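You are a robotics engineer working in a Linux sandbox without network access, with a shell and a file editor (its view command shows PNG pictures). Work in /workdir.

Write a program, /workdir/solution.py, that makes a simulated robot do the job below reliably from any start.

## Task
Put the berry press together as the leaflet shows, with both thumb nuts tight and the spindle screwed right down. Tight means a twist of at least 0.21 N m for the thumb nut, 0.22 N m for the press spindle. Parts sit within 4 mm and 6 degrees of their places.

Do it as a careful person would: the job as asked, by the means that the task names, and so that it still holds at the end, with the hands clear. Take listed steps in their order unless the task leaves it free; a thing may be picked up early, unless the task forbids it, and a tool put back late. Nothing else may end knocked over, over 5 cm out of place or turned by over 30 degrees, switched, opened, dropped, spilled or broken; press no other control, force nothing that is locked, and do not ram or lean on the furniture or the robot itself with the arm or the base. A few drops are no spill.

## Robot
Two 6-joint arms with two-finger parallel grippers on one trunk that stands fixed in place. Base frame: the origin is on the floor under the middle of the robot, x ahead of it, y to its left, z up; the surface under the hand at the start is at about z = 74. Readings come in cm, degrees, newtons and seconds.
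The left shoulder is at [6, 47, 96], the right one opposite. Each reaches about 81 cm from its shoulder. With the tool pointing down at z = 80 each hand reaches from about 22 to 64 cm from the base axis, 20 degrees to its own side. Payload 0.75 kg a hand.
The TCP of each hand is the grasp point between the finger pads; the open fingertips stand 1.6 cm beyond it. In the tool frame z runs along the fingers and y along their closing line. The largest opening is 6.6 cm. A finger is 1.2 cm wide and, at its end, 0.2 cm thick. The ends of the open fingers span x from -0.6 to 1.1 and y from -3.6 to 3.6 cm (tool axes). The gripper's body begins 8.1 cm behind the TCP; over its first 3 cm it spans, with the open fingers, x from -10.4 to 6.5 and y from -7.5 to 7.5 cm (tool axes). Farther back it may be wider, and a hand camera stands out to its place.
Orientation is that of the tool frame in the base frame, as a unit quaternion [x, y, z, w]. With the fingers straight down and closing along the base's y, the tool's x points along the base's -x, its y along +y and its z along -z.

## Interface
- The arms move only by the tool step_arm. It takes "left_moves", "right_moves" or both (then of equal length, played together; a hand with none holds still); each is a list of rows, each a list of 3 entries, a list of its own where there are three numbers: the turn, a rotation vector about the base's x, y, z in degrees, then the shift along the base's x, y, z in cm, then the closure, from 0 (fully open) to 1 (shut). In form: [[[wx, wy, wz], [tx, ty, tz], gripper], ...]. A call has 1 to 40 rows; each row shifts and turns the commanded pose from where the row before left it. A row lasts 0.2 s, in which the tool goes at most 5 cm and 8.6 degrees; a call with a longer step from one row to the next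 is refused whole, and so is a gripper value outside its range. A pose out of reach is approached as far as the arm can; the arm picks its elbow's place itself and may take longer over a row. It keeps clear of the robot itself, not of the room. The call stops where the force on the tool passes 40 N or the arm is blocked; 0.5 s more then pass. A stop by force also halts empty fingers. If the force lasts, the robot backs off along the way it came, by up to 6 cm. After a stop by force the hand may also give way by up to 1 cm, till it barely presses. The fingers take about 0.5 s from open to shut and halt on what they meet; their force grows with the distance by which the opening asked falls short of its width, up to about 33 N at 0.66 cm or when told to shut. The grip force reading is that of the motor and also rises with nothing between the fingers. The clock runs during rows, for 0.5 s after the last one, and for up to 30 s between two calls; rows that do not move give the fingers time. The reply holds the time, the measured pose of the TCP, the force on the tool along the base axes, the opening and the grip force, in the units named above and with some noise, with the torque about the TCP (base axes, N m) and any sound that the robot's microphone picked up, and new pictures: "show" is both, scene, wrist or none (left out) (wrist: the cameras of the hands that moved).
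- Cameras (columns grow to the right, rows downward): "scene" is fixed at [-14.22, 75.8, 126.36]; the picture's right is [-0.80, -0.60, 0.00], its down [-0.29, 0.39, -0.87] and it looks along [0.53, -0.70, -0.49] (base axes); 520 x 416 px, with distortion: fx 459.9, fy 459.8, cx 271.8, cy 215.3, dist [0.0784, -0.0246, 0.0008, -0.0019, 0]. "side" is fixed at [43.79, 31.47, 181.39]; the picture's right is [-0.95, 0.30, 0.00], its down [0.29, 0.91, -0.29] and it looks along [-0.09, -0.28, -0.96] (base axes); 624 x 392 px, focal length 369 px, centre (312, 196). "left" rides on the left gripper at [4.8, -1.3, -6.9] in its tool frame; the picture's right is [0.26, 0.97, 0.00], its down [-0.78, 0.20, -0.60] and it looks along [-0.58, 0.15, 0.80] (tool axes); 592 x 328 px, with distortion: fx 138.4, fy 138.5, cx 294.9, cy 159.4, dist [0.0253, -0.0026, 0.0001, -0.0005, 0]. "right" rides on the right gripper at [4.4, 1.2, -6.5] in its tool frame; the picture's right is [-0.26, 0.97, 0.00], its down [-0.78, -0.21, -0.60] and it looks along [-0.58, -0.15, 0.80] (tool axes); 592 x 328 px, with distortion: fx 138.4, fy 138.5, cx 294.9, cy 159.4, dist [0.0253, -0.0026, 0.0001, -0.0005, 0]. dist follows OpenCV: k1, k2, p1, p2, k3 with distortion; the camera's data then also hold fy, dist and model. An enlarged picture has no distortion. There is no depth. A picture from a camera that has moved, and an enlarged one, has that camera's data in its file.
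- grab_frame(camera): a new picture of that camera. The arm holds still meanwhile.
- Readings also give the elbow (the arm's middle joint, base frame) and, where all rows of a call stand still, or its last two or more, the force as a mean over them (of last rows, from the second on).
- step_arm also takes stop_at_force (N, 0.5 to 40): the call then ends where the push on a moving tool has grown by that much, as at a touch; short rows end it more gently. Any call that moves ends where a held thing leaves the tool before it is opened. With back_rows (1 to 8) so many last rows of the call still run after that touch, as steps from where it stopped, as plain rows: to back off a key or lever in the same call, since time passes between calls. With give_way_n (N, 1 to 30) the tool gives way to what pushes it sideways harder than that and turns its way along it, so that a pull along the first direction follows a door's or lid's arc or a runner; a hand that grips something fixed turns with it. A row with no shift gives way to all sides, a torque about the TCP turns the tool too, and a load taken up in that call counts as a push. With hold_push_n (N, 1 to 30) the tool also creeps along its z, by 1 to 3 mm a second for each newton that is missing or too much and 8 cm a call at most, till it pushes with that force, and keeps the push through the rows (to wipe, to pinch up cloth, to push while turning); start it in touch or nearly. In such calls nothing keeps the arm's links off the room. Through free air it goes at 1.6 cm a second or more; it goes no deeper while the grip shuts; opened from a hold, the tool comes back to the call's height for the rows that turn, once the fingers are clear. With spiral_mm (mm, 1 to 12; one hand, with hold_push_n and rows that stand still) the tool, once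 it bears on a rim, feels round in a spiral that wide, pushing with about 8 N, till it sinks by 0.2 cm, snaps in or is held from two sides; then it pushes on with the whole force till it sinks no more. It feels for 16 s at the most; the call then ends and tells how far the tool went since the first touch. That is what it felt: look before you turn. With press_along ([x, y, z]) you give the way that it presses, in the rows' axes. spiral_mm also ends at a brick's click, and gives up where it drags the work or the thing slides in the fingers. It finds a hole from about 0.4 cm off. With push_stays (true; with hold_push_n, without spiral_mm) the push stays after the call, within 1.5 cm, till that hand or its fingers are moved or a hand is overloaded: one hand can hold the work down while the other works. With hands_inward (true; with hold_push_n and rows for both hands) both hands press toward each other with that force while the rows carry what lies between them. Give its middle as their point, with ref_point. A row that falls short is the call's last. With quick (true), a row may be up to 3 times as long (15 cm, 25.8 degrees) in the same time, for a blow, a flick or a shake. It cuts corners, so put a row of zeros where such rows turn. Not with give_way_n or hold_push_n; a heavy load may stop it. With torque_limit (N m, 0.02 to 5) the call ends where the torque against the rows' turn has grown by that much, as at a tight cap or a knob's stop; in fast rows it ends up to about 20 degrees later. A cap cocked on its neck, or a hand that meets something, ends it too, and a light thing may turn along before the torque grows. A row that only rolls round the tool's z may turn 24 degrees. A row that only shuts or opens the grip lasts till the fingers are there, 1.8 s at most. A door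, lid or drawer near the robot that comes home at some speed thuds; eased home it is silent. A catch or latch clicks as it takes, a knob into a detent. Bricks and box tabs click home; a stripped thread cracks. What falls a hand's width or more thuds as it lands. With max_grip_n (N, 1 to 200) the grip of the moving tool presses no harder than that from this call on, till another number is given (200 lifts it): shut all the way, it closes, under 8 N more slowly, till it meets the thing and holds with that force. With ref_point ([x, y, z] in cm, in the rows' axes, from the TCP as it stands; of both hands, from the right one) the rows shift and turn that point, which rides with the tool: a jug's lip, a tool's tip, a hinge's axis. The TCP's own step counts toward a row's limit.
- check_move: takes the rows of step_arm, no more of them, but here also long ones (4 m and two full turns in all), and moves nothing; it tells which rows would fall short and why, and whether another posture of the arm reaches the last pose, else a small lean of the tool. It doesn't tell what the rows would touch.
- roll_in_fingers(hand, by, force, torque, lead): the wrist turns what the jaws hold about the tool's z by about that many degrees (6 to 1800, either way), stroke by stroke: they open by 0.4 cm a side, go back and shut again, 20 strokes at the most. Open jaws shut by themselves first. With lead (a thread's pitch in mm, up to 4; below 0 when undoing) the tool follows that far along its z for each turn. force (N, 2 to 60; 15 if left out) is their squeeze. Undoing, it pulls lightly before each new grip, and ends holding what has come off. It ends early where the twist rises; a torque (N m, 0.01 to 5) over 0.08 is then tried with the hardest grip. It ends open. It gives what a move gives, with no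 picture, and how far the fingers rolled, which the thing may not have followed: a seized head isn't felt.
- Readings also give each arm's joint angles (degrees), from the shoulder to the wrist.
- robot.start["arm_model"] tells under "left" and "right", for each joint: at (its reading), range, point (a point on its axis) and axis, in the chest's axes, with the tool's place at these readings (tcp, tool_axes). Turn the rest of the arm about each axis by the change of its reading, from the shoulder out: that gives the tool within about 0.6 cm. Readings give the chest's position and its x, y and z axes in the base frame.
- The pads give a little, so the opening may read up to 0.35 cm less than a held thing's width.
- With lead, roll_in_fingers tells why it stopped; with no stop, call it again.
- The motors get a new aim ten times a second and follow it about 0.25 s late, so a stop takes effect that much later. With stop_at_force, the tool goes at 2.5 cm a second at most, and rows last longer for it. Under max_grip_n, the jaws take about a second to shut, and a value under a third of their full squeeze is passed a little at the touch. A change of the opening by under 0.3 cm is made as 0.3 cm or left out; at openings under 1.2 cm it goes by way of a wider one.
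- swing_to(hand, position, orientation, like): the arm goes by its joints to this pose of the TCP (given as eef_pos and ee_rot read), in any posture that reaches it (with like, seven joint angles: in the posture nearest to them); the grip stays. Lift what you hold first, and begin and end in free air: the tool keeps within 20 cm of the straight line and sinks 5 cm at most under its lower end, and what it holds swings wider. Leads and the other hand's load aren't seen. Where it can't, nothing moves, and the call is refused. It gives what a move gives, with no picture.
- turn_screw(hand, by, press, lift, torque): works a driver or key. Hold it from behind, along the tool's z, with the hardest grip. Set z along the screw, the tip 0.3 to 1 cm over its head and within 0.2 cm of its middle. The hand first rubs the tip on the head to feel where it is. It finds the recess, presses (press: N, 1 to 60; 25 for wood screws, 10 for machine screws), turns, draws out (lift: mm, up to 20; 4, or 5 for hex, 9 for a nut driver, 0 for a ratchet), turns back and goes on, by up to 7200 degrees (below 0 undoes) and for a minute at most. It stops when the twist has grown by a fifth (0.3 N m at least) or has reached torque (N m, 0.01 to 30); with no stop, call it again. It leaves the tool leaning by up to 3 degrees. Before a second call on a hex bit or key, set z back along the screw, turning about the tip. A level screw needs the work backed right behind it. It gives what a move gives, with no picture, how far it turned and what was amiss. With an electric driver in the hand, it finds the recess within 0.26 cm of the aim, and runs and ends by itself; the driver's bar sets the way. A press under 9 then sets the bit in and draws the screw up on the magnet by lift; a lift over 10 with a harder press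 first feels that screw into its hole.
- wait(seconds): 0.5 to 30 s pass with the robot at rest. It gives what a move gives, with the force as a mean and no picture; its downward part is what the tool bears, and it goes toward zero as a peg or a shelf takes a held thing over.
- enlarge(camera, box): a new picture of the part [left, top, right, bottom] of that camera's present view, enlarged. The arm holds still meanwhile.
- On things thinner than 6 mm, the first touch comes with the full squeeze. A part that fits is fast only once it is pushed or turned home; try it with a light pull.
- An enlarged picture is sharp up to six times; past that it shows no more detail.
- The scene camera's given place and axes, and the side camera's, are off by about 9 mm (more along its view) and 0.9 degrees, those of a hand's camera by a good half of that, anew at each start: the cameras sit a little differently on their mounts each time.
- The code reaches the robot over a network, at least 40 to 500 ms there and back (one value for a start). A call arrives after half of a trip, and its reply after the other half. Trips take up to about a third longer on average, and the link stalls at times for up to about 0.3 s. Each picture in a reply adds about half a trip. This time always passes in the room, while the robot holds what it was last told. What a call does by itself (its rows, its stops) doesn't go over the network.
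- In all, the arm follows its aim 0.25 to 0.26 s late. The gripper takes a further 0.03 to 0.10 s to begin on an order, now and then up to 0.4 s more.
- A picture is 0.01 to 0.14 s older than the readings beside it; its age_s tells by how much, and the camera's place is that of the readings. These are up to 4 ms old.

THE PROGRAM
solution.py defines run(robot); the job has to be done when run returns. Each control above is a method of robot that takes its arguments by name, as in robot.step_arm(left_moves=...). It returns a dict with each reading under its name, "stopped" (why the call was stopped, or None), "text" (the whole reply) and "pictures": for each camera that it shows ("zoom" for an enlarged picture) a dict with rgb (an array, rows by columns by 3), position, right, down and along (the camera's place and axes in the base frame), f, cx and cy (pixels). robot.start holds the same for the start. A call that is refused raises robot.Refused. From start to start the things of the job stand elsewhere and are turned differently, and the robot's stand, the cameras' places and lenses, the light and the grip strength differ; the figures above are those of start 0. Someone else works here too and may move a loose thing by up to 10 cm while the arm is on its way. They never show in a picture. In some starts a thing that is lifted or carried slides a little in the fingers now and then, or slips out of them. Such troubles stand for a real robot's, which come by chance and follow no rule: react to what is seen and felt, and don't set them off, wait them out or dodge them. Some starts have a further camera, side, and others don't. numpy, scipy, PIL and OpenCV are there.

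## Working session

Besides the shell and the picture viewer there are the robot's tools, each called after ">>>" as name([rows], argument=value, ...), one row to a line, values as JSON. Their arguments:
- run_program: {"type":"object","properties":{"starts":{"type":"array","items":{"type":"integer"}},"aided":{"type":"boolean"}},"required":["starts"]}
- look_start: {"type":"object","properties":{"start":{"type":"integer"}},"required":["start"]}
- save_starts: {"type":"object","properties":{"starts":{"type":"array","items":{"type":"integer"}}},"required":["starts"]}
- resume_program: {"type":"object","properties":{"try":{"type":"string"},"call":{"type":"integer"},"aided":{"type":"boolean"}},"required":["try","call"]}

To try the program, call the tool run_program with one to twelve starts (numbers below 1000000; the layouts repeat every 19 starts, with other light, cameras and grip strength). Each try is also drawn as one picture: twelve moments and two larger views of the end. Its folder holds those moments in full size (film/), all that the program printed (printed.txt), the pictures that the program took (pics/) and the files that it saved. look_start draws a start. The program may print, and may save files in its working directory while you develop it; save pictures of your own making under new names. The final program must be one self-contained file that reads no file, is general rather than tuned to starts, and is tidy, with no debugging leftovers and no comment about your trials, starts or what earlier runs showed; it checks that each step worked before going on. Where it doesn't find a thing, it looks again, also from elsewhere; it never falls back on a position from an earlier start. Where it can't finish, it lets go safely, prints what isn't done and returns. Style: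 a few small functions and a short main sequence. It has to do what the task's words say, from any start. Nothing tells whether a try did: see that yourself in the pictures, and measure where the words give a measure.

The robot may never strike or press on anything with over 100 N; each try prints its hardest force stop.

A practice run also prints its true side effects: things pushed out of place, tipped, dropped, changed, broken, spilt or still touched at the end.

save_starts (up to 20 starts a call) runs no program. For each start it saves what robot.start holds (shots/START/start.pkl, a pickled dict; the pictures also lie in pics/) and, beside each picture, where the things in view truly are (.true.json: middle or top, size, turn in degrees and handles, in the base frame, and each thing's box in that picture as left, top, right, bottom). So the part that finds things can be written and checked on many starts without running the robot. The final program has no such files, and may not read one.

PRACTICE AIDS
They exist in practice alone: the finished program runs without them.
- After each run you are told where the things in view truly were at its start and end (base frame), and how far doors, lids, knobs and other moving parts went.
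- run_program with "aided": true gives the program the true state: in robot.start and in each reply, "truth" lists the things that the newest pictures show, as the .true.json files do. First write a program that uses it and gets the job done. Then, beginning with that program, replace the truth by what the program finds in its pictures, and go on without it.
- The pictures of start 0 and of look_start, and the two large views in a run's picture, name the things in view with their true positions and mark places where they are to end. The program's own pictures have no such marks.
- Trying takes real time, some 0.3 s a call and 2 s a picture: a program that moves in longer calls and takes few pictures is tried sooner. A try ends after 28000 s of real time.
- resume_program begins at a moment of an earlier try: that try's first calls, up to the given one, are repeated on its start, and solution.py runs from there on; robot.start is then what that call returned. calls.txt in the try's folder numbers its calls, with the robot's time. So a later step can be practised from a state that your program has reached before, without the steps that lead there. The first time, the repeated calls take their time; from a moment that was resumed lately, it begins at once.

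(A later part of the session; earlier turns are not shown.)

```bash
cd /workdir; for s in 57 59 61 63 66 67 70 72; do echo "== $s"; grep -E "PLAN|FAILED|MISHAP|FORGET|DROPPING|RESULT" runs/038_start$s/log.txt | cut -c1-190 | head -40; done | head -230
```

```text
== 57
[40 51s] PLAN base [-1.39  0.01  8.2 ] left 0.6 tilt 7>7 to [-2.5  2.5 -0. ] [-49.  49.  76.  11.  58.  77.]
[63 88s] PLAN stave [-7.49 16.93  4.1 ] left 2.5 tilt 13>15 to [ 0.83 -1.    2.05] [-46.  54.  57.   2.  56.  -4.]
[73 109s] DROPPING stave [-7.21 16.69 22.48]
[76 112s] MISHAP the stave slipped out of the fingers
[76 112s] FORGET stave [-7.17 16.89 22.27] true-est [ -0.33   5.61 -18.17] tilt 0 yaw -90.0
[120 176s] PLAN stave NONE
[120 176s] FORGET stave [-11.24  20.28   1.41] true-est [-0.06  0.02 -0.01] tilt 98 yaw 90.0
[120 176s] MISHAP no grasp is found for the stave
[124 186s] PLAN stave NONE
[124 186s] FORGET stave [-11.25  20.26   1.42] true-est [-0.05  0.04 -0.02] tilt 98 yaw 90.0
[124 186s] MISHAP no grasp is found for the stave
[128 191s] PLAN stave NONE
[128 191s] FORGET stave [-11.25  20.27   1.41] true-est [-0.05  0.03 -0.01] tilt 98 yaw 90.0
[128 191s] MISHAP no grasp is found for the stave
[132 196s] PLAN stave [-0.52 27.9   4.11] left 2.5 tilt 14>15 to [ 0.87 -0.97  2.06] [-46.  54.  58.   2.  55.  -5.]
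[145 216s] MISHAP the stave has slid in the fingers
[169 243s] PLAN stave [-0.49 17.    4.1 ] left 2.5 tilt 15>15 to [ 0.83 -0.96  2.03] [-46.  53.  57.   2.  58.  -4.]
[200 280s] PLAN stave NONE
[200 280s] FORGET stave [-11.27  20.3    1.42] true-est [ 0.07  0.1  -0.12] tilt 97 yaw 90.0
[200 280s] MISHAP no grasp is found for the stave
[204 287s] PLAN stave NONE
[204 287s] FORGET stave [-11.24  20.45   1.35] true-est [ 0.04 -0.05 -0.05] tilt 97 yaw 90.0
[204 287s] MISHAP no grasp is found for the stave
[208 292s] PLAN stave NONE
[208 292s] FORGET stave [-11.25  20.43   1.36] true-est [ 0.05 -0.03 -0.06] tilt 97 yaw 90.0
[208 292s] MISHAP no grasp is found for the stave
[212 298s] PLAN stave NONE
[212 298s] FORGET stave [-11.24  20.43   1.36] true-est [ 0.04 -0.03 -0.06] tilt 97 yaw 90.0
[212 298s] MISHAP no grasp is found for the stave
[216 302s] PLAN stave [-7.55 27.9   4.09] left 0.76 tilt 0>0 to [-2.33 -2.28  2.03] [-49.  61.  39.   2.  82. 127.]
[226 321s] DROPPING stave [-2.66  7.1  23.87]
[229 325s] MISHAP the stave slipped out of the fingers
[229 325s] FORGET stave [-2.84  7.16 24.19] true-est [  3.74  -8.06 -18.09] tilt 0 yaw -45.0
[275 406s] PLAN stave [-7.48 33.56  4.1 ] left 1.4 tilt 37>37 to [-2.34 -2.27  2.03] [-61.  51.  72.  49.  49.  86.]
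[308 452s] PLAN post [ 7.53 20.    5.5 ] left 2.4 tilt 23>23 to [-2.33 -6.38  2.03] [-51.  53.  59.  -3.  49.   9.]
[318 474s] DROPPING post [ 1.82 -2.59 21.88]
[321 478s] MISHAP the post slipped out of the fingers
[321 478s] FORGET post [ 2.07 -2.08 22.2 ] true-est [  4.63  -3.02 -21.1 ] tilt 90 yaw -83.0
[369 576s] PLAN post [ 7.51 28.02  5.5 ] left 2.4 tilt 23>23 to [-2.32 -6.38  2.03] [-51.  53.  59.  -3.  49.   9.]
[411 633s] PLAN ram [ -4.8  -34.58   4.79] right 2.4 tilt 45>45 to [-2.33  2.22  2.02] [ 64.  62.  48. -43.  39.  55.]
== 59
[36 41s] PLAN base [-1.4   0.05  8.2 ] right 0.6 tilt 0>0 to [-1.5  0.   0. ] [ 46.  59.  55.   2.  65. -41.]
[56 80s] PLAN base [-3.17 -0.3   8.21] right 0.6 tilt 8>8 to [-4.5  -3.    0.01] [ 45.  49.  76.  -7.  55. -82.]
[75 107s] PLAN stave [-0.5  22.48  4.1 ] left 1.4 tilt 7>8 to [-14.   6.  -0.] [-59.  61.  48.   2.  65. -32.]
[87 139s] DROPPING stave [-1.18 20.6  16.44]
[90 143s] MISHAP the stave slipped out of the fingers
[90 143s] FORGET stave [-0.98 21.24 15.8 ] true-est [  0.48  -4.24 -11.7 ] tilt 0 yaw -93.0
[98 148s] PLAN stave NONE
[98 148s] FORGET stave [ 4.06 18.88  1.21] true-est [ 0.04  0.02 -0.01] tilt 90 yaw -113.0
[98 148s] MISHAP no grasp is found for the stave
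[102 158s] PLAN stave NONE
[102 158s] FORGET stave [ 4.08 18.9   1.22] true-est [ 0.02 -0.   -0.02] tilt 90 yaw -113.0
[102 158s] MISHAP no grasp is found for the stave
[106 162s] PLAN stave NONE
[106 162s] FORGET stave [ 4.06 18.91  1.23] true-est [ 0.04 -0.01 -0.03] tilt 90 yaw -113.0
[106 162s] MISHAP no grasp is found for the stave
[110 169s] PLAN stave [-0.5  27.99  4.11] left 1.4 tilt 8>8 to [-16.   6.   0.] [-61.  61.  47.   4.  68. -65.]
[138 206s] PLAN stave [-15.91   5.72   4.11] right 2.5 tilt 15>15 to [-1.19  0.29  2.  ] [41. 54. 57.  3. 53. -1.]
[172 256s] PLAN stave NONE
[172 256s] FORGET stave [ 4.04 18.89  1.21] true-est [ 0.06  0.01 -0.01] tilt 90 yaw -113.0
[172 256s] MISHAP no grasp is found for the stave
[177 269s] PLAN stave NONE
[177 269s] FORGET stave [ 4.09 18.91  1.22] true-est [ 0.01 -0.01 -0.02] tilt 90 yaw -113.0
[177 269s] MISHAP no grasp is found for the stave
[181 275s] PLAN stave NONE
[181 275s] FORGET stave [ 4.07 18.91  1.22] true-est [ 0.03 -0.01 -0.02] tilt 90 yaw -113.0
[181 275s] MISHAP no grasp is found for the stave
[185 280s] PLAN stave NONE
[185 280s] FORGET stave [ 4.07 18.93  1.23] true-est [ 0.03 -0.03 -0.03] tilt 90 yaw -113.0
[185 280s] MISHAP no grasp is found for the stave
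[189 286s] PLAN stave [-7.5  27.95  4.1 ] left 1.4 tilt 7>8 to [-16.   6.   0.] [-61.  61.  48.   5.  68. -65.]
[198 304s] DROPPING stave [-16.05   5.91  10.27]
[201 308s] MISHAP the stave slipped out of the fingers
[201 308s] FORGET stave [-16.    6.    4.1] true-est [-0.1  0.  -0. ] tilt 0 yaw -90.0
[210 320s] PLAN stave [-16.1    5.97   4.12] right 1.4 tilt 38>38 to [-4.35  1.66  2.  ] [ 56.  50.  72. -44.  45.  89.]
[242 365s] PLAN post [ 7.54 20.    5.5 ] left 2.4 tilt 30>30 to [-4.32  5.73  2.  ] [-51.  57.  56.   3.  36. -11.]
[255 391s] DROPPING post [ 7.92 19.9  10.24]
[258 395s] MISHAP the post slipped out of the fingers
[258 395s] FORGET post [ 7.79 20.12 10.15] true-est [-0.29  7.88 -4.65] tilt 0 yaw -90.0
[282 418s] PLAN post [ 7.51 28.02  5.5 ] left 2.4 tilt 30>30 to [-4.32  5.73  2.  ] [-51.  55.  56.   3.  39. -10.]
[321 473s] PLAN ram [ -9.22 -41.12   4.38] right 2.4 tilt 14>7 to [-4.4  -2.85  2.  ] [43. 49. 60. -2. 64. 33.]
== 61
[38 52s] PLAN base [-1.34  0.01  8.2 ] left 0.6 tilt 8>8 to [-2.5  2.5  0. ] [-59.  50.  74.  10.  58.  70.]
[59 97s] PLAN stave [-7.5  17.01  4.1 ] left 2.5 tilt 0>0 to [-2.69  7.05  2.01] [ -51.   45.   69.    2.   66. -143.]
[69 122s] DROPPING stave [-6.97 16.26 24.5 ]
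[72 126s] MISHAP the stave slipped out of the fingers
[72 126s] FORGET stave [-7.06 16.13 24.17] true-est [  6.56   0.87 -20.07] tilt 0 yaw -90.0
[84 142s] PLAN stave [-0.51 33.52  4.09] left 2.5 tilt 0>0 to [-2.67  7.06  2.  ] [ -51.   45.   69.    2.   66. -143.]
[117 196s] PLAN stave [-0.47 22.5   4.09] left 1.4 tilt 7>7 to [0.5  5.73 2.01] [-49.  59.  47.   1.  81.  -6.]
[127 220s] DROPPING stave [ 1.15  6.97 16.2 ]
[130 224s] MISHAP the stave slipped out of the fingers
[130 224s] FORGET stave [ 0.9   7.58 16.22] true-est [ -3.6   -0.48 -10.12] tilt 0 yaw 90.0
[138 231s] PLAN stave NONE
[138 231s] FORGET stave [ 5.21 11.04  0.6 ] true-est [-0.01  0.06  0.1 ] tilt 90 yaw 53.0
[138 231s] MISHAP no grasp is found for the stave
[142 242s] PLAN stave NONE
[142 242s] FORGET stave [ 5.22 11.06  0.62] true-est [-0.02  0.04  0.08] tilt 90 yaw 53.0
[142 242s] MISHAP no grasp is found for the stave
[146 248s] PLAN stave NONE
[146 248s] FORGET stave [ 5.22 11.04  0.61] true-est [-0.02  0.06  0.09] tilt 90 yaw 53.0
[146 248s] MISHAP no grasp is found for the stave
[150 255s] PLAN stave [-0.5  28.    4.09] left 1.4 tilt 8>7 to [0.49 5.72 2.01] [-49.  60.  46.   1.  82.  -6.]
[182 300s] PLAN post [ 7.52 19.99  5.5 ] left 2.4 tilt 22>23 to [-2.69 -6.06  2.02] [-59.  53.  58.   1.  46.  -0.]
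[192 323s] DROPPING post [ 3.41  1.6  20.82]
[195 327s] MISHAP the post slipped out of the fingers
[195 327s] FORGET post [ 3.38  2.05 21.57] true-est [  5.62   4.05 -20.47] tilt 90 yaw 139.0
[203 333s] PLAN post [ 7.51 28.01  5.5 ] left 2.4 tilt 22>23 to [-2.69 -6.07  2.02] [-59.  53.  58.   0.  46.   0.]
[245 402s] PLAN ram [ -5.99 -34.88   4.73] right 2.4 tilt 23>22 to [-2.69  2.53  2.01] [56. 52. 57.  6. 49. -6.]
[258 430s] DROPPING ram [ -3.23 -24.53  26.51]
[261 434s] MISHAP the ram slipped out of the fingers
[261 434s] FORGET ram [ -2.67 -24.7   26.72] true-est [-13.23  -2.6  -24.42] tilt 104 yaw -20.0
[267 441s] PLAN ram [-15.95 -27.41   2.24] right 2.4 tilt 33>75 to [-2.69  2.53  2.01] [ 75.  69.  57. -80.  73. 121.]
[306 505s] RESULT ['stave True m1 missing 0 fallen 0', 'stave True m4 missing 0 fallen 1', 'post True m1 missing 0 fallen 1', 'ram True m1 missing 0 fallen 0']
== 63
[40 49s] PLAN ram [-18.24  -4.15   4.82] right 2.4 tilt 0>0 to [  0. -20.   0.] [26. 58. 49. -1. 72. 23.]
[68 89s] PLAN base [-1.38  0.01  8.2 ] right 0.8999999999999999 tilt 17>17 to [-3.52 -3.53  0.  ] [ 45.  53.  70. -12.  41. -85.]
[89 120s] PLAN base [-4.8  -3.56  8.16] right 0.6 tilt 7>7 to [-7.   -7.04 -0.04] [ 45.  53.  68. -10.  58. -88.]
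[110 148s] PLAN base [-8.18 -6.77  8.19] right 0.6 tilt 8>8 to [-9.   -9.   -0.01] [ 45.  48.  78. -10.  53. -88.]
[128 172s] PLAN stave [-0.49 27.99  4.1 ] left 1.4 tilt 0>0 to [-16.   6.   0.] [-53.  61.  47.   1.  72. -54.]
[139 201s] DROPPING stave [-0.94 25.19 15.97]
[142 204s] MISHAP the stave slipped out of the fingers
[142 204s] FORGET stave [-1.02 25.99 15.66] true-est [  0.02  -0.79 -11.56] tilt 0 yaw -90.0
[150 210s] PLAN stave [-7.51 22.44  4.1 ] left 1.4 tilt 8>8 to [-16.   6.   0.] [-55.  58.  54.   8.  65. -59.]
[178 250s] PLAN stave [-15.9    5.83   4.09] right 2.5 tilt 15>15 to [-5.96 -5.77  1.98] [42. 52. 59.  1. 53. -8.]
[212 297s] PLAN stave [-7.52 16.97  4.11] left 1.4 tilt 0>0 to [-16.   6.  -0.] [-53.  61.  46.   1.  73. -54.]
[222 322s] DROPPING stave [-16.01   6.12   8.79]
[225 325s] MISHAP the stave slipped out of the fingers
[225 325s] FORGET stave [-16.    6.    4.1] true-est [ 0.   0.1 -0. ] tilt 0 yaw -90.0
[233 331s] PLAN stave [-15.96   6.14   4.12] right 1.4 tilt 38>37 to [-9.15 -4.46  1.99] [ 56.  49.  75. -48.  41.  84.]
[266 379s] PLAN post [ 7.56 28.    5.5 ] left 2.4 tilt 38>37 to [-9.2  -0.36  1.99] [-50.  55.  59. -11.  30.  17.]
[277 401s] DROPPING post [ 8.25 28.05 15.2 ]
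[280 405s] MISHAP the post slipped out of the fingers
[280 405s] FORGET post [ 7.76 28.04 14.9 ] true-est [-0.26 -8.04 -9.4 ] tilt 0 yaw -90.0
[339 487s] PLAN post [ 7.55 19.97  5.5 ] left 2.4 tilt 37>38 to [-9.19 -0.34  1.99] [-50.  55.  59. -11.  30.  17.]
[384 548s] PLAN ram [  0.22 -19.99   4.73] right 2.4 tilt 7>7 to [-9.1  -8.96  1.99] [43. 48. 63. -5. 61. 26.]
[396 572s] DROPPING ram [  0.15 -19.7   10.76]
[399 575s] MISHAP the ram slipped out of the fingers
[399 575s] FORGET ram [  0.11 -19.58  10.52] true-est [ 0.19 -0.32 -5.82] tilt 0 yaw 116.0
[417 591s] PLAN ram [  0.27 -19.88   4.75] right 2.4 tilt 8>7 to [-9.09 -8.94  1.99] [42. 49. 65. -0. 57. -7.]
[453 638s] RESULT ['stave True m1 missing 0 fallen 0', 'stave True m1 missing 0 fallen 0', 'post True m1 missing 1 fallen 0', 'ram True m1 missing 0 fallen 0']
== 66
[36 48s] PLAN stave [-7.51 17.02  4.11] right 2.5 tilt 15>15 to [ 3.19 -3.16  2.  ] [ 41.  51.  63. -14.  65.  94.]
[46 84s] DROPPING stave [-3.03  7.52 23.95]
[49 88s] MISHAP the stave slipped out of the fingers
[49 88s] FORGET stave [-3.07  7.66 23.44] true-est [  2.57   9.34 -19.34] tilt 0 yaw -90.0
[57 95s] PLAN stave [-6.71 12.04  1.2 ] right 1.4 tilt 15>75 to [-16.  18.  -0.] [  46.   65.   73.   95.   68. -137.]
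[88 147s] PLAN stave [-15.88  18.43   4.1 ] right 2.5 tilt 14>15 to [ 2.96 -2.98  2.  ] [ 42.  52.  62. -15.  65.  94.]
[123 204s] PLAN stave [-0.48 17.02  4.1 ] right 1.4 tilt 38>37 to [ 0.   -4.43  2.  ] [ 48.  36.  99. -58.  30.  98.]
[134 229s] DROPPING stave [ 0.09 -4.49 20.71]
[137 233s] MISHAP the stave slipped out of the fingers
[137 233s] FORGET stave [ 0.01 -4.46  6.1 ] true-est [0.39 0.76 1.1 ] tilt 14 yaw -90.0
[147 247s] PLAN stave [ 0.53 -4.51  6.5 ] right 1.4 tilt 22>30 to [ 0.01 -4.47  2.  ] [ 45.  36.  94. -38.  33.  77.]
[187 308s] PLAN post [ 7.5  20.02  5.5 ] left 2.4 tilt 30>30 to [0.03 8.62 2.  ] [-51.  59.  53.  -9.  37.  13.]
[198 334s] DROPPING post [ 7.63 19.96 10.35]
[206 348s] MISHAP the post slipped out of the fingers
[206 348s] FORGET post [ 8.78 17.26  9.62] true-est [-1.38  2.04 -4.02] tilt 9 yaw -139.0
[214 356s] PLAN post [ 7.56 20.11  5.51] left 2.4 tilt 37>37 to [0.03 8.62 2.  ] [-58.  57.  56.  27.  35. -46.]
[252 417s] PLAN ram [  8.43 -37.8    4.73] right 2.4 tilt 0>0 to [0.03 0.01 2.  ] [40. 49. 59.  2. 70. -4.]
[263 443s] DROPPING ram [  9.31 -31.58  25.73]
[266 447s] MISHAP the ram slipped out of the fingers
[266 447s] FORGET ram [  9.3  -32.19  25.48] true-est [ 37.     7.89 -24.38] tilt 104 yaw 61.0
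[306 532s] MISHAP no ram is to be seen
[330 594s] MISHAP no ram is to be seen
[356 659s] MISHAP no ram is to be seen
[380 721s] MISHAP no ram is to be seen
[404 783s] MISHAP no ram is to be seen
[428 844s] MISHAP no ram is to be seen
[452 906s] MISHAP no ram is to be seen
[452 906s] FAILED fill ram mishaps 8 cpu 156 rss 370
[452 906s] RESULT ['stave True m1 missing 0 fallen 0', 'stave True m1 missing 0 fallen 0', 'post True m1 missing 0 fallen 0', 'ram False m8 missing 1 fallen 0']
== 67
[38 62s] PLAN base [-1.41  0.    8.2 ] left 0.6 tilt 7>7 to [-2.  2. -0.] [-47.  48.  76.   4.  55.  82.]
[58 101s] PLAN stave [-7.52 17.03  4.1 ] left 2.5 tilt 8>8 to [ 0.93 -0.98  2.02] [-44.  56.  48.  -5.  67.   0.]
[68 126s] DROPPING stave [-6.94 16.72 14.63]
[71 130s] MISHAP the stave slipped out of the fingers
[71 130s] FORGET stave [-7.43 17.03 14.92] true-est [ -0.07   5.47 -10.82] tilt 0 yaw -90.0
[106 186s] PLAN stave [-7.46 15.93 14.57] left 2.5 tilt 8>8 to [ 0.91 -1.03  2.04] [-44.  56.  49.  -5.  67.   0.]
[112 198s] FORGET stave [-7.28 16.59 14.38] true-est [ -0.22   5.91 -10.28] tilt 0 yaw -90.0
[112 198s] MISHAP the stave is not where it was
[158 301s] PLAN stave [-0.51 28.    4.1 ] left 2.5 tilt 15>15 to [ 0.94 -0.96  2.04] [-44.  51.  60.  -5.  53.  -0.]
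[189 348s] PLAN stave [-0.49 22.49  4.1 ] left 0.76 tilt 0>0 to [-2.26 -2.31  2.02] [-47.  59.  42.  -5.  78. -48.]
[199 370s] DROPPING stave [ 0.19 13.25 24.24]
[202 374s] MISHAP the stave slipped out of the fingers
[202 374s] FORGET stave [ 0.07 13.41 24.35] true-est [ -0.57   3.59 -20.25] tilt 0 yaw -90.0
[218 390s] PLAN stave NONE
[218 390s] FORGET stave [-5.33 13.85  0.66] true-est [0.03 0.05 0.04] tilt 90 yaw -36.0
[218 390s] MISHAP no grasp is found for the stave
[222 401s] PLAN stave NONE
[222 401s] FORGET stave [-5.31 13.83  0.67] true-est [0.01 0.07 0.03] tilt 90 yaw -36.0
[222 401s] MISHAP no grasp is found for the stave
[226 408s] PLAN stave NONE
[226 408s] FORGET stave [-5.32 13.81  0.68] true-est [0.02 0.09 0.02] tilt 90 yaw -36.0
[226 408s] MISHAP no grasp is found for the stave
[230 414s] PLAN stave [-7.52 28.04  4.1 ] left 0.76 tilt 0>0 to [-2.26 -2.3   2.02] [-47.  59.  42.  -5.  78. -48.]
[263 466s] PLAN post [ 7.55 28.    5.5 ] left 2.4 tilt 23>23 to [-2.26 -6.41  2.02] [-53.  51.  60.   7.  47. -31.]
[273 491s] DROPPING post [ 7.56 20.3  28.98]
[276 495s] MISHAP the post slipped out of the fingers
[276 495s] FORGET post [ 7.58 20.54 29.46] true-est [ -0.08  -0.54 -23.96] tilt 0 yaw -90.0
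[282 503s] PLAN post [ 7.51 20.    5.5 ] left 2.4 tilt 22>23 to [-2.25 -6.41  2.02] [-53.  52.  61.   7.  47. -31.]
[336 585s] PLAN ram [ -5.21 -42.21   4.09] right 2.4 tilt 31>45 to [-2.24  2.22  2.02] [ 64.  60.  52. -40.  35.  58.]
[347 611s] DROPPING ram [ -4.76 -42.1   20.97]
[350 615s] MISHAP the ram slipped out of the fingers
[350 615s] FORGET ram [ -4.85 -42.16  21.06] true-est [ -3.25   9.46 -18.76] tilt 104 yaw 171.0
[358 622s] PLAN ram [ -8.11 -32.71   2.28] right 2.4 tilt 44>60 to [-2.25  2.23  2.02] [ 69.  65.  51. -71.  46.  96.]
[397 691s] RESULT ['stave True m2 missing 1 fallen 0', 'stave True m4 missing 0 fallen 1', 'post True m1 missing 0 fallen 1', 'ram True m1 missing 0 fallen 0']
== 70
[38 62s] PLAN base [-1.4   0.03  8.2 ] right 0.6 tilt 8>8 to [-3.  0.  0.] [ 52.  56.  62.   7.  59. -38.]
[59 98s] PLAN base [-4.69  0.31  8.21] right 0.6 tilt 8>8 to [-6.   -3.    0.01] [ 54.  50.  75.  -8.  60. -73.]
[78 129s] PLAN stave [-0.51 17.    4.11] left 1.4 tilt 15>15 to [-16.  -8.   0.] [-70.  65.  41.   1.  58.  -7.]
[89 162s] DROPPING stave [-0.15 16.64 18.49]
[92 167s] MISHAP the stave slipped out of the fingers
[92 167s] FORGET stave [-0.24 16.79 17.98] true-est [ -0.36   6.21 -13.88] tilt 10 yaw -90.0
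[100 173s] PLAN stave NONE
[100 173s] FORGET stave [-2.32 20.32  2.06] true-est [-0.08 -0.02  0.04] tilt 90 yaw -153.0
[100 173s] MISHAP no grasp is found for the stave
[104 183s] PLAN stave NONE
[104 183s] FORGET stave [-2.41 20.4   2.12] true-est [ 0.01 -0.1  -0.02] tilt 90 yaw -153.0
[104 183s] MISHAP no grasp is found for the stave
[108 188s] PLAN stave NONE
[108 188s] FORGET stave [-2.39 20.38  2.11] true-est [-0.01 -0.08 -0.01] tilt 90 yaw -153.0
[108 188s] MISHAP no grasp is found for the stave
[112 195s] PLAN stave [-0.51 22.49  4.1 ] left 1.4 tilt 15>15 to [-16.  -8.   0.] [-69.  66.  39.   2.  59.  -7.]
[145 244s] PLAN stave [-16.02  -8.06   4.1 ] right 2.5 tilt 15>15 to [-3.07  0.61  2.01] [51. 54. 57. -1. 56. 10.]
[178 297s] PLAN stave NONE
[178 297s] FORGET stave [-2.36 20.36  2.1 ] true-est [-0.04 -0.06  0.  ] tilt 90 yaw -153.0
[178 297s] MISHAP no grasp is found for the stave
[183 310s] PLAN stave NONE
[183 310s] FORGET stave [-2.39 20.33  2.08] true-est [-0.01 -0.03  0.02] tilt 90 yaw -153.0
[183 310s] MISHAP no grasp is found for the stave
```

```bash
cd /workdir; cat dev/plan.py; cat dev/world.py
```

```text
from arm import *


# ------------------------------------------------------------------ planning

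RNG = np.random.default_rng(0)
Hop = namedtuple('Hop', 'part hand grasp width source spot turn')
Hop.__doc__ = """One pick and place: the tool's pose in the part's axes, the spots from and to which it goes, and how the part is turned there."""


def way_out(kind, tools):
    """The way on which open fingers leave a part: as nearly up as their closing line allows, but straight back from under the spindle's handle."""
    closing = tools[..., :3, 1]
    return -tools[..., :3, 2] if kind is SPINDLE else unit(UP - closing * closing[..., 2:])


def backed(kind, tools, distance):
    result = tools.copy()
    result[..., :3, 3] += way_out(kind, tools) * np.asarray(distance)[..., None]
    return result


def hover_height(kind, pose, tools):
    """How far the fingers have to back off to be clear of the part."""
    tips, way = tools[..., :3, 3] + TIP_Z * tools[..., :3, 2], way_out(kind, tools)
    return np.clip((way @ carry(pose, kind.model.cloud).T).max(-1) - (way * tips).sum(-1) + 1.5, 2.7, 8)


def levelled(kind, pose):
    """A round part's pose, spun so that its y is level."""
    side = np.cross(UP, pose[:3, 2])
    if not kind.round or norm(side) < 0.03:
        return pose
    x, y, _ = side @ pose[:3, :3]
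    return pose @ rz(np.degrees(np.arctan2(-x, y)))


def in_sight(hand, tools, points):
    """The share of these points that the hand's camera has in the band between its fingers and the picture's top."""
    x, y, z = np.moveaxis(carry(inv(tools), points) - hand.mount[:3, 3], -1, 0)
    return ((x > -0.45 * z) & (x < 0.24 * z) & (np.abs(y) < 1.5 * z)).mean(-1)


def grasp_costs(hand, kind, spot, cloud):
    """For every grasp of a part on this spot (only the present one, if it is held): its cost, and how the part is best turned for it."""
    pose, rise, turns = spot.pose, spot.rise, kind.turns if spot.turns is None else spot.turns
    grasps, widths = (inv(hand.hold)[None], np.array([hand.hop.width])) if hand.load else (kind.grasps, kind.widths)
    tools = pose @ turns @ grasps[:, None]
    costs = hand.strain(tools) + (np.abs(tools[..., 2, 1]) / 0.5) ** 2
    some = np.nonzero(costs < 14)
    tools, opening = tools[some], widths[some[0]] + PLAY
    stages = [tools, backed(kind, tools, 1.2), backed(kind, tools, hover_height(kind, pose, tools)), shift(z=rise / 2 + 0.7) @ tools, shift(z=rise + 1.5) @ tools]
    cost = np.max([costs[some]] + [hand.strain(stage) for stage in (stages[2], stages[4])], axis=0)
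    if spot.on:
        cost += 2 * np.maximum(1 - in_sight(hand, stages[4], carry(spot.on.pose, BASE.samples)) / 0.35, 0) ** 2
    cloud = cloud[norm(cloud - pose[:3, 3], axis=1) < 25 + rise + norm(kind.model.high[:2])]
    room = np.where(cost < 16, 2., 0)
    for k, stage in enumerate(stages):
        free = room > 0.1
        room[free] = np.min([room[free], tool_room(stage[free], opening[free], cloud), hand.own_room(stage[free], opening[free])], axis=0)
    costs = np.full(costs.shape, np.inf)
    costs[some] = np.where(room > 0.1, cost + (0.3 / np.maximum(room, 0.1)) ** 2, np.inf)
    return costs.min(1), turns[costs.argmin(1)]


def free_places(bench, kind, rest, cloud, cost=0):
    """Spots on the board or the table, handy and clear of all else, for a part that is put down like this."""
    around, spots = cKDTree(cloud[cloud[:, 2] > -0.5, :2]), []
    places = grid(np.arange(-22, 9, 2), np.arange(-48, 49, 2))
    places = np.c_[places, floor_at(places)]
    for yaw in [0] if kind.round and rest[2, 2] > 0.99 else range(0, 180 if rest[2, 2] > 0.99 else 360, 30):
        points = places[:, None] + carry(rz(yaw) @ rest, kind.model.cloud[::1 + len(kind.model.cloud) // 60])
        free = (np.ptp(floor_at(points * [[[[0.96]]], [[[1.04]]]]), axis=(0, 2)) == 0) & (np.abs(points[..., 0] + 7) < 17.5).all(1)
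        free &= around.query(points[..., :2], distance_upper_bound=2.5)[0].min(1) > 2.5
        for handy in carry(bench.stand, [(32, y, 75) for y in (0, 0, 0, 25, -25)]):
            if free.any():
                place = places[free][(norm(places - handy, axis=1) - 3 * places[:, 2])[free].argmin()]
                free &= norm(places - place, axis=1) > 7
                spots.append(Spot(shift(*place) @ rz(yaw) @ rest, cost=cost - place[2]))
    return spots


def parking(bench, part, cloud):
    """Other spots where a part can be put down, to be taken again otherwise or by the other hand."""
    kind = part.kind
    spots = [spot for spot in SOCKETS.get(kind, []) if norm(cloud - carry(spot.pose, [0, 0, 5.5]), axis=1).min() > 1.6]
    for rest, cost in kind.parks:
        spots += free_places(bench, kind, rest, cloud, cost)
    return [spot for spot in spots if spot.turns is not None or part.strayed_from(kind.nearest(spot.pose, part.pose)) > 1.5]


def filling_order(bench, kind):
    """The seats of this kind, ordered so that the ones that are filled first hinder the others least."""
    def cost(seat):
        filled = np.vstack([cloud] + [carry(other.pose, kind.model.cloud) for other in seats if other is not seat])
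        return min(min(grasp_costs(hand, kind, seat, filled)[0] + kind.costs) for hand in bench.hands)

    seats, cloud, order = list(bench.seats[kind]), bench.cloud(*bench.loose(kind)), []
    while seats:
        order.insert(0, min(seats, key=cost))
        seats.remove(order[0])
    return order


def way_in(bench):
    """How the base gets to where one arm reaches all of it from above: straight toward the robot, then slantwise.

    Returns the two stops, the parts that lie in the way, and the level points that the base sweeps."""
    def swept(corner, end):
        low = BASE.model.cloud[BASE.model.cloud[:, 2] < 2.1][::2, :2]
        return cKDTree((np.vstack([np.linspace((0, 0), corner, 8), np.linspace(corner, end, 6)])[:, None] + low).reshape(-1, 2))

    def blocks(points):
        return way.query(points[:, :2], distance_upper_bound=1.5)[0].min() < 1.5

    straight, aside = grid(np.arange(0, 14, 0.5), span(10, 0.5)).T
    corners, ends, options = np.c_[-straight, 0 * aside], np.c_[-straight - np.abs(aside), aside], []
    reach = np.array([norm(ends - carry(hand.stand, hand.shoulder)[:2], axis=1) for hand in bench.hands])
    costs = (np.maximum(reach - 53, 0) ** 2 + [[0], [2]]).min(0) + 0.25 * norm(ends, axis=1) + (straight > 0) / 2
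    for k in np.argsort(np.where(ends[:, 0] > -14.2, costs, np.inf)):
        if options and costs[k] > min(options)[0]:
            break
        way = swept(corners[k], ends[k])
        if not blocks(STANDS.cloud):
            options.append((costs[k] + 2 * sum(blocks(part.cloud) for part in bench.loose()), k))
    k = min(options)[1]
    way = swept(corners[k], ends[k])
    return [corners[k], ends[k]], [part for part in bench.loose() if blocks(part.cloud)], way.data


def plan(bench, parts, goals, whim=0, dislike=0):
    """The first hop of the cheapest chain of hops that brings one of the parts to one of the goals, or None.

    whim: how much chance is added to the costs, so that a second try goes another way. dislike: a further cost for each grasp."""
    def add(spot, cloud):
        spots.append(spot)
        tables.append([grasp_costs(hand, kind, spot, cloud) for hand in bench.hands])

    kind, spots, tables = parts[0].kind, [], []
    cloud = bench.cloud(*bench.riders(parts[0])) if len(parts) == 1 else bench.cloud()
    for part in parts:
        add(Spot(levelled(kind, part.pose), part.depth_in(SOCKETS.get(kind, []) + goals), np.inf), bench.cloud(part))
    ends = [np.inf] * len(parts) + [0] * len(goals)
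    for batch in (lambda: goals), (lambda: parking(bench, parts[0], cloud)):
        for spot in batch():
            add(spot, cloud)
        costs = np.array([[table[0] for table in pair] for pair in tables])
        costs += whim * RNG.random(costs.shape)
        hops = costs[:, None] + costs + kind.costs + dislike + np.array([spot.cost + 4 for spot in spots])[:, None, None]
        cheapest, onward = hops.min((2, 3)), np.r_[ends, np.full(len(spots) - len(ends), np.inf)]
        for _ in range(2):
            onward[len(ends):] = (cheapest + onward).min(1)[len(ends):]
        totals = cheapest[:len(parts)] + onward
        if totals.min() < 10:
            break
    if np.isfinite(totals.min()):
        source, to = np.unravel_index(totals.argmin(), totals.shape)
        h, g = np.unravel_index(hops[source, to].argmin(), hops.shape[2:])
        part, taken, put = parts[source], tables[source][h][1][g], tables[to][h][1][g]
        grasp = inv(part.pose) @ spots[source].pose @ taken @ kind.grasps[g]
        return Hop(part, bench.hands[h], grasp, kind.widths[g], Spot(part.pose, spots[source].rise), spots[to], put @ kind.grasps[g] @ inv(grasp))


def plan_onward(bench, hop, spots):
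    """The hop carried on to the best of these spots, with the part as it now lies in the fingers; None if no spot will do."""
    options = [(*grasp_costs(hop.hand, hop.part.kind, spot, bench.cloud(hop.part)), spot) for spot in spots]
    costs, turns, spot = min(options, key=lambda option: option[0][0] + option[2].cost, default=([np.inf], None, None))
    return hop._replace(grasp=inv(hop.hand.hold), spot=spot, turn=turns[0]) if np.isfinite(costs[0]) else None


def plan_slide(bench, place, whim):
    """A hop that takes the base up to 5 cm nearer to a place, and that way.

    It goes along the line through the base's middle and the fingers; the arm is stiffest where that line meets its shoulder."""
    base, way = bench.base, np.r_[place - bench.base.pose[:2, 3], 0]
    tools = base.pose @ BASE.grasps
    outward = unit((carry(tools, [[PAD_X, 0, 1]])[:, 0] - base.pose[:3, 3]) * [1, 1, 0])
    forward, pushing = outward * np.sign(BASE.widths - 0.1)[:, None], BASE.widths == 0
    in_line = np.array([outward @ unit((carry(hand.stand, hand.shoulder) - base.middle) * [1, 1, 0]) for hand in bench.hands])
    ahead, steep = forward @ unit(way), np.maximum((tools[:, :3, 2] * outward).sum(1) + 0.45, 0)
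    dislike = np.where(ahead > 0.5, 30 * (1 - ahead) + pushing * (200 * (1 - in_line) + 25 * steep), np.inf)
    hop = plan(bench, [base], [Spot(shift(*unit(way) * min(norm(way), 5)) @ base.pose)], whim, dislike)
    if not hop:
        return None, way
    forward = forward[np.abs(BASE.grasps - hop.grasp).sum((1, 2)).argmin()]
    return hop, forward * min(forward @ way + (hop.width == 0), 5)


def plan_stroke(bench, part):
    """A hop that only takes hold of a part on its thread, and how many degrees clockwise it can be turned in that hold."""
    kind, cloud, options = part.kind, bench.cloud(part), []
    pose = shift(*part.pose[:3, 3]) @ rz(heading(part.pose))
    for hand in bench.hands:
        for g in np.flatnonzero((lean(kind.grasps) > 141) & (kind.costs == 0)):
            tools = pose @ rz(np.arange(0, -720, -15)) @ kind.grasps[g]
            costs = np.maximum(hand.strain(tools), hand.strain(backed(kind, tools, 3)))
            costs[np.tile(tool_room(tools[:24], kind.widths[g] + PLAY, cloud) < 0.2, 2)] = np.inf
            smooth = np.abs(np.diff(hand.joints_for(tools), axis=0)).max(1) < 40
            for first in range(0, 24, 24 // len(kind.turns)):
                steps = min(np.argmin(np.r_[(np.isfinite(costs[1:]) & smooth)[first:], False]), 18)
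                worth = steps - (180 - lean(kind.grasps[g])) / 4 - costs[first:first + steps + 1].max() / 2
                options.append((worth, len(options), 15 * steps, Hop(part, hand, inv(pose) @ tools[first], kind.widths[g], Spot(part.pose), None, None)))
    worth, _, angle, hop = max(options)
    return (hop, angle) if np.isfinite(worth) and angle else (None, 0)


def clearance(hand, tools, cloud):
    """How much room (5 at the most) the gripper and its load have at these poses."""
    free = tool_room(tools, max(hand.opening, WIDEST * (1 - hand.closure)), cloud)
    if hand.load:
        points = carry(tools @ hand.hold, hand.load.kind.model.cloud[::2])
        free = np.minimum(free, np.minimum(cKDTree(cloud).query(points, distance_upper_bound=5)[0], open_room(points)).min(1))
    return np.minimum(free, 5)


def route(hand, goal, cloud):
    """Joint readings for a way through free air to these: straight up as far as is needed, across and down; slowly where it is narrow."""
    def raised(joints, level):
        tool = hand.tool_at(joints)
        rises = np.arange(1, min(level - carry(tool, lowest)[:, 2].min(), 22), 1.2)
        return np.vstack([joints, *(hand.joints_for(shift(z=rise) @ tool, min(joints[2], 33)) for rise in rises)])

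    tried, lowest = [], carry(hand.hold, hand.load.kind.model.corners) if hand.load else [[0, 0, TIP_Z]]
    for level in (0, 5, 8, 12, 16, 21, 26):
        stops = np.vstack([raised(hand.read, level), raised(goal, level)[::-1]])
        path = np.vstack([hand.read] + [np.linspace(a, b, 2 + int(norm((b - a) / [1.5, 1.5, 2.5, 5, 4, 6])))[1:] for a, b in zip(stops, stops[1:])])
        tools = hand.tool_at(path)
        steps, free = gap(tools[:-1], tools[1:]), clearance(hand, tools, cloud)
        aside = np.r_[0, np.cumsum(norm(steps * [1, 1, 0.2, 0.1, 0.1, 0.1], axis=1))]
        wanted = np.minimum(np.minimum(free[0] + 0.3 * aside, free[-1] + 0.3 * (aside[-1] - aside)) - 0.3, 2.5)
        tried.append((max((wanted - free).max(), 0) + level / 100, len(tried), path, steps, free))
        if (free >= wanted).all():
            break
    _, _, path, steps, free = min(tried)
    lengths = np.maximum(norm(steps[:, :3], axis=1), norm(steps[:, 3:], axis=1) / 2) + 1e-6
    done = np.cumsum(lengths) - lengths / 2
    paces = np.minimum(np.clip(0.5 + free[1:], 1, 4), np.sqrt(0.2 + 1.5 * np.minimum(done, lengths.sum() - done)))
    rows = np.r_[0, np.cumsum(lengths / paces)]
    marks = np.linspace(0, rows[-1], 3 + int(rows[-1]))[1:]
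    return np.transpose([np.interp(marks, rows, joint) for joint in path.T])


def viewpoint(hand, target, distance, cloud, slant=0):
    """A tool pose at which the hand's camera has the target in clear view, about `slant` degrees from above."""
    way, tilt, roll, extra = grid(np.arange(0, 360, 15), np.arange(0, 76, 7.5), np.arange(0, 360, 30), [0, 4, 8, 14]).T
    tools = shift(*target) @ rz(way) @ ry(180 - tilt) @ rz(roll) @ motion(np.outer(distance + extra, [0, 0, -1, 0, 0, 0])) @ ry(8) @ shift(*-hand.mount[:3, 3])
    costs = hand.strain(tools) + ((tilt - slant) / 20) ** 2 + extra / 4 + (norm(hand.joints_for(tools) - hand.read, axis=1) / 120) ** 2
    order = np.argsort(costs)[:min(300, np.isfinite(costs).sum())]
    free = order[tool_room(tools[order], WIDEST, cloud) > 3]
    return tools[free[0]] if len(free) else None
from core import *


# ------------------------------------------------------------------ the press
# The world's frame has its origin on the board, where the middle of the press's base belongs.

BOARD_X, BOARD_Y, TABLE_Z = (-19, 11), (-39, 39), -1.2
RACK = [shift(-7.5 + 7 * i, 17 + 5.5 * j) @ rz(-90) for j in range(4) for i in range(2)]
POST_STANDS = [shift(7.5, 20), shift(7.5, 28)]
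HOLDER = shift(5, -33)
RODS = [shift(y=8.6), shift(y=-8.6)]
ROD_TOP, BEAM_TOP = 16.4, 15


def base_solids():
    """The tray with its pockets, the rods on their blocks and the spout."""
    solids = [lathe('shade', [(7.09, 0.3), (7.09, 2.02)], n=32), lathe('blue', [(3.63, 1.9), (3.63, 2.03)])]
    solids += ring('blue', [(6.87, 0.3), (7.19, 0.3), (7.19, 2.51), (6.87, 2.51)], 32)
    solids += ring('steel', [(5.25, 2), (5.76, 2), (5.76, 3.81), (5.37, 3.81), (5.25, 3.56)])
    solids += ring('steel', [(3.33, 2), (3.75, 2), (3.75, 3.56), (3.63, 3.81), (3.33, 3.81)])
    c, s = np.cos(np.pi / 8), np.sin(np.pi / 8)
    wedge = [[(w / s, 0, z), (5.4, (w - 5.4 * s) / c, z), (5.4, (5.4 * s - w) / c, z)] for w, z in ((1.29, 2), (1.29, 3.56), (1.41, 3.81))]
    solids += [Solid('steel', carry(rz(22.5 + 45 * k), wedge)) for k in range(8)]
    for rod in RODS:
        solids += [block('blue', [(2.14, 1.78, 0), (2.14, 1.78, 1.95)], rod), lathe('rod', [(0.39, 1.95), (0.39, 15.05)], rod, 16),
                   lathe('bright', [(0.39, 15.05), (0.39, 16.15), (0.3, ROD_TOP)], rod, 16)]
    return solids + [box('blue', (-9.97, -7.1), (-1.11, 1.11), (1.13, 2.07))]


def rack_solids():
    """The staves' racks and the spindle's holder."""
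    return [lathe('oak', [(1.7, 0), (1.7, 3.2)], HOLDER), lathe('hole', [(0.7, 3.1), (0.7, 3.2003)], HOLDER),
            *(block('oak', [(1.3, 1.85, 0), (1.3, 1.85, 1.38)], slot) for slot in RACK),
            *(block('hole', [(0.75, 1.3, 1.3), (0.75, 1.3, 1.3803)], slot) for slot in RACK)]


STANDS = Model(rack_solids())
BOARD = Model([box('board', BOARD_X, BOARD_Y, (TABLE_Z, 0))])
TABLE = Model([box('table', (-150, 150), (-200, 200), (-3, TABLE_Z))])
PLATFORM = Model([box('dark', (-20, 18), (-60, 60), (77.5, 83.5))])  # the robot's own, in its base frame
PLATFORM_EDGE = grid([18], np.arange(-60, 60, 1.), [77.5, 83.5])
GROUND = [(TABLE, shift()), (BOARD, shift()), (STANDS, shift())]


def floor_at(points):
    """Height of the board or the table under these points."""
    x, y = points[..., 0], points[..., 1]
    return np.where((x > BOARD_X[0]) & (x < BOARD_X[1]) & (np.abs(y) < BOARD_Y[1]), 0, TABLE_Z)


# ------------------------------------------------------------------ the gripper (tool axes)

PAD_X, TIP_Z, WIDEST = 0.3, 1.65, 6.6
BODY = [((-1.8, 2.3), (-7.5, 7.5), (-10.7, -8.1)), ((-2.9, 3.5), (-5, 5), (-10.7, -9.7)),  # rail and its plate,
        ((2.5, 6.3), (-2.6, 2.6), (-10.8, -6.6)), ((-10.4, 0), (-2.4, 2.4), (-15.5, -8.8)),  # the two cameras,
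        ((-3, 3), (-3, 3), (-24, -10))]                                                    # the wrist
BODY_MODEL = Model([box('dark', *limits) for limits in BODY])
LIMB = Model([box('dark', (-5, 5), (-4, 4), (-5, 33))])


def finger(side):
    """Its end, and the rest."""
    rings = [[(x, side * y, z) for x, y in ((x0, inner), (x1, inner), (x1, outer), (x0, outer))] for x0, x1, inner, outer, z in
             ((-0.2, 0.81, 0, 0.115, TIP_Z), (-1.98, 1.9, 0.49, 2.28, -3.52), (-2.6, 3.2, 0.6, 2.9, -5), (-2.4, 3, 0.6, 2.9, -8.1))]
    return Model([Solid('dark', rings[:2])]), Model([Solid('dark', rings[1:3]), Solid('dark', rings[2:])])


FINGERS = [(finger(side)[piece], side) for piece in (0, 1) for side in (1, -1)]


def gripper_room(points, opening):
    """About how far points (tool axes) are from the gripper; its body counts as 5 mm larger."""
    x, y, z = points[..., 0], np.abs(points[..., 1]), points[..., 2]
    back, out = np.minimum(TIP_Z - z, 6.5), y - opening / 2
    room = np.maximum(np.maximum(np.abs(z + 3.2) - 4.85, np.abs(x - PAD_X) - 0.6 - 0.2 * back - 0.02 * back ** 2), np.maximum(-out, out - 0.2 - 0.38 * back))
    for (x0, x1), (_, y1), (z0, z1) in BODY:
        room = np.minimum(room, np.maximum(np.maximum(np.maximum(x0 - x, x - x1), np.maximum(z0 - z, z - z1)), y - y1) - 0.5)
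    return room


def open_room(points):
    """How far points are from the board, the table and the leaflet that leans behind them."""
    x, y, z = np.moveaxis(points, -1, 0)
    return np.minimum(z - floor_at(points), 13.5 + 0.55 * z + 2 * np.maximum(-26 - y, 0) - x)


def tool_room(tools, openings, cloud):
    """The least distance from the gripper to its surroundings, for each tool pose."""
    openings = np.broadcast_to(openings, len(tools))
    tips = grid([-0.3, 0.9], [-0.5, 0.5], [TIP_Z]) * np.c_[np.ones(len(tools)), openings + 0.4, np.ones(len(tools))][:, None]
    room = np.minimum(open_room(carry(tools, tips)).min(1), open_room(carry(tools, BODY_MODEL.a[:, :3])).min(1) - 0.3)
    for i, (tool, opening) in enumerate(zip(tools, openings)):
        if room[i] > 0:
            points = (cloud - tool[:3, 3]) @ tool[:3, :3]
            near = points[(points[:, 2] < 3) & (np.abs(points[:, 1]) < 9)]
            room[i] = gripper_room(near, opening).min(initial=room[i])
    return room


# ------------------------------------------------------------------ the parts


class Spot:
    """Where a part is let go (on the base or in the world), how far it slides down to get there, and how little that is liked.

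    turns: the ways in which it may be turned there, if these are more than its look-alikes."""

    def __init__(self, place, rise=0., cost=0., on=None, turns=None):
        self.place, self.rise, self.cost, self.on, self.turns = place, rise, cost, on, turns

    @property
    def pose(self):
        return self.on.pose @ self.place if self.on else self.place


PLAY = 0.8  # the fingers open this much wider than what they take


class Kind:
    """A sort of part: its shape, how often it repeats in a turn, how it rests on a flat, and its grasps.

    rests: (turn, cost of putting it down so; None: never). holds: (frame whose y is the closing line, width, its distance past the TCP, cost)."""

    def __init__(self, name, weight, solids, repeats, rests, holds):
        self.name, self.weight, self.model, self.round = name, weight, Model(solids), repeats > 2
        inner = [(s.centre + 0.75 * (point - s.centre), s.stuff) for s in solids if s.stuff != 'hole' for point in Model([s]).cloud]
        self.samples, stuffs = map(np.array, zip(*(inner[int(k)] for k in np.linspace(0, len(inner) - 1, 60))))
        self.stuffs, self.stuff_of = np.unique(stuffs, return_inverse=True)
        self.foot = self.model.corners * [0.85, 0.85, 0] * (name in ('hoop', 'beam'))
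        self.turns = rz(np.arange(repeats) * 360 / repeats)
        self.rests = [self.grounded(T) for T, _ in rests]
        self.parks = [(self.grounded(T), cost) for T, cost in rests if cost is not None]
        grasps = [(tool, width, cost) for frame, width, depth, cost in holds for tool in frame @ ry(np.arange(0, 360, 7.5)) @ shift(-PAD_X, 0, -depth)
                  if gripper_room(carry(inv(tool), self.model.cloud), width + 0.3).min() > 0.1]
        self.grasps, self.widths, self.costs = map(np.array, zip(*grasps))

    def grounded(self, T):
        return shift(z=-carry(T, self.model.a)[:, 2].min()) @ T

    def nearest(self, pose, to):
        """Of the poses that look the same as `pose`, the one that is turned most like `to`."""
        if not self.round:
            alike = pose @ self.turns
            return alike[np.einsum('nij,ij->n', alike[:, :3, :3], to[:3, :3]).argmax()]
        return pose @ rz(heading(inv(pose) @ to))


def bore(radius, height, at=shift()):
    return lathe('hole', [(radius, -0.0003), (radius, height + 0.0003)], at, 16)


STAVE = Kind('stave', 0.2, [block('oak', [(0.7, 1.25, 0), (0.7, 1.25, 6.38)]), block('oak', [(0.38, 1.25, 6.38), (0.38, 1.25, 7.65), (0.13, 1.05, 8.2)])],
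             2, [(shift(), 2), (rx(90), None), (ry(90), None)],
             [(shift(z=5.6) @ rz(90), 1.4, 0.8, 0), (shift(z=7.2) @ rz(90), 0.76, 1.0, 0.5), (shift(z=5.6), 2.5, 0.8, 0.3), (shift(z=7.0), 2.5, 1.0, 0.6)])
HOOP = Kind('hoop', 0.5, ring('steel', [(4.94, 0), (5.47, 0), (5.47, 1.6), (4.94, 1.6)]) + [box('steel', (s * 5.4, s * 8.07), (-0.68, 0.68), (0, 1.6)) for s in (-1, 1)],
            2, [(shift(), 0)], [(shift(x, 0, 0.95), 1.36, 1.05, 0) for x in (-6.7, 6.7)])
RAM = Kind('ram', 0.6, [lathe('beech', [(2.85, 0), (3.19, 0.34), (3.19, 1.4)], n=32), lathe('beech', [(1.2, 1.4), (1.2, 9.5)])],
           24, [(shift(), 0), (ry(102), None)], [(shift(z=8.2), 2.4, 0.7, 0), (shift(z=6), 2.4, 0.7, 0.3)])
POST = Kind('post', 0.3, [lathe('oak', [(1.2, 0), (1.2, 11)]), bore(0.44, 11)],
            24, [(shift(), 0), (ry(90), None)], [(shift(z=z), 2.4, 0.4, cost) for z, cost in ((9.5, 0.3), (7.5, 0), (5.5, 0.1))])
BEAM = Kind('beam', 4.6, [box('blue', (-1.6, 1.6), (-10.2, 10.2), (0, 2)), bore(0.65, 2)] + [bore(0.47, 2, rod) for rod in RODS],
            2, [(shift(), 0), (ry(90), None)],
            [(shift(0, y, 1.1) @ rz(90), 3.2, 0.9, (y / 2) ** 2) for y in span(4, 2)] + [(shift(z=1.5) @ rz(90), 3.2, 1.05, 2)]
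            + [(shift(x, 0, 1) @ rx(90), 2, 0.9, 0) for x in (-0.7, 0.7)])
NUT = Kind('nut', 0.2, [lathe('brass', [(0.78, 0), (0.78, 0.5)]), lathe('brass', [(1.42, 0.5), (1.42, 1.6)]), bore(0.4, 1.6)],
           24, [(shift(), 0), (ry(90), 3), (ry(180), None)], [(shift(z=1.05), 2.84, 1.0, 0)])
SPINDLE = Kind('spindle', 0.5, [rounded('beech', 3.2, 0.79, 5.2, 7, 0.33), lathe('mirror', [(1.1, 3.05), (1.1, 5.2)]),
                           lathe('bright', [(0.3, 0), (0.59, 0.68), (0.59, 3.05)], n=16)],
               2, [(rx(90), 1)], [(shift(z=6.2), 1.5, 0.95, 0), (shift(z=3.6) @ rz(90), 2.2, 0.9, 0.3)]
               + [(shift(x, 0, 6.1) @ rx(90), 1.8, 1.1, 1) for x in (-2.5, 2.5)])

BASE = Kind('base', 0, base_solids(), 1, [],  # it is pulled by the outer wall of a pocket, and pushed at its rim with empty fingers
            [(rz(way) @ shift(5.45, 0, 3.1) @ ry(tilt) @ rz(flip), 0.6 + tilt / 50, 0.95, tilt / 15) for way, tilt, flip in grid([135, 180, 225], [0, 15], [-90, 90])]
            + [(rz(way) @ shift(8.3, 0, 1.2) @ rz(spin) @ rx(tilt), 0, TIP_Z, abs(np.sin(np.radians(spin))))
               for way, spin, tilt in grid([130, 145, 215, 230], range(0, 360, 45), [-25, 0, 25])])

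SEATS = {  # on the base, in the leaflet's order: poses, and how far the part slides down
    STAVE: ([rz(45 * k) @ shift(4.5, 0, 2) for k in range(8)], 1.8),
    HOOP: ([shift(z=8.38)], 1.8),
    RAM: ([shift(z=2)], 8.2),
    POST: ([rod @ shift(z=2) for rod in RODS], ROD_TOP - 2),
    BEAM: ([shift(z=BEAM_TOP - 2)], ROD_TOP - BEAM_TOP + 2),
    NUT: ([rod @ shift(z=ROD_TOP - 0.6) for rod in RODS], 0.6),
    SPINDLE: ([shift(z=BEAM_TOP - 2)], 2)}
THREADS = {NUT: (0.15, BEAM_TOP), SPINDLE: (0.175, BEAM_TOP - 3)}  # the pitch, and the height at which the part is tight
ANY_WAY = rz(np.arange(0, 360, 15))
SOCKETS = {STAVE: [Spot(slot, 1.4) for slot in RACK], SPINDLE: [Spot(HOLDER @ shift(z=0.15), 3.05, turns=ANY_WAY)]}


class Part:
    """doubt: the covariance of a step in the part's own axes. stray: the step by which a running fit has moved it.

    seat: its spot in the press, once it is there."""

    def __init__(self, kind, pose, doubt):
        self.kind, self.pose, self.doubt, self.stray, self.seat = kind, pose, 0, np.zeros(6), None
        self.loosen(doubt)

    def loosen(self, doubt):
        told = np.r_[np.ones(5), not self.kind.round]
        self.doubt = (self.doubt + doubt) * np.outer(told, told)

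    @property
    def middle(self):
        return carry(self.pose, self.kind.model.middle)

    @property
    def corners(self):
        return carry(self.pose, self.kind.model.corners)

    @property
    def cloud(self):
        return carry(self.pose, self.kind.model.cloud)

    @property
    def sunk(self):
        """How deep it would be in the board or the table."""
        return np.sort(floor_at(self.cloud) - self.cloud[:, 2])[-3]

    def strayed_from(self, pose):
        return norm(self.corners - carry(pose, self.kind.model.corners), axis=1).max()

    def depth_in(self, spots):
        """How far the part reaches into one of these spots."""
        feet = [(self.pose[:3, 3] - spot.pose[:3, 3], spot.rise) for spot in spots if lean(self.pose) < 25]
        return max([0] + [rise - z for (x, y, z), rise in feet if np.hypot(x, y) < 1.2])
```

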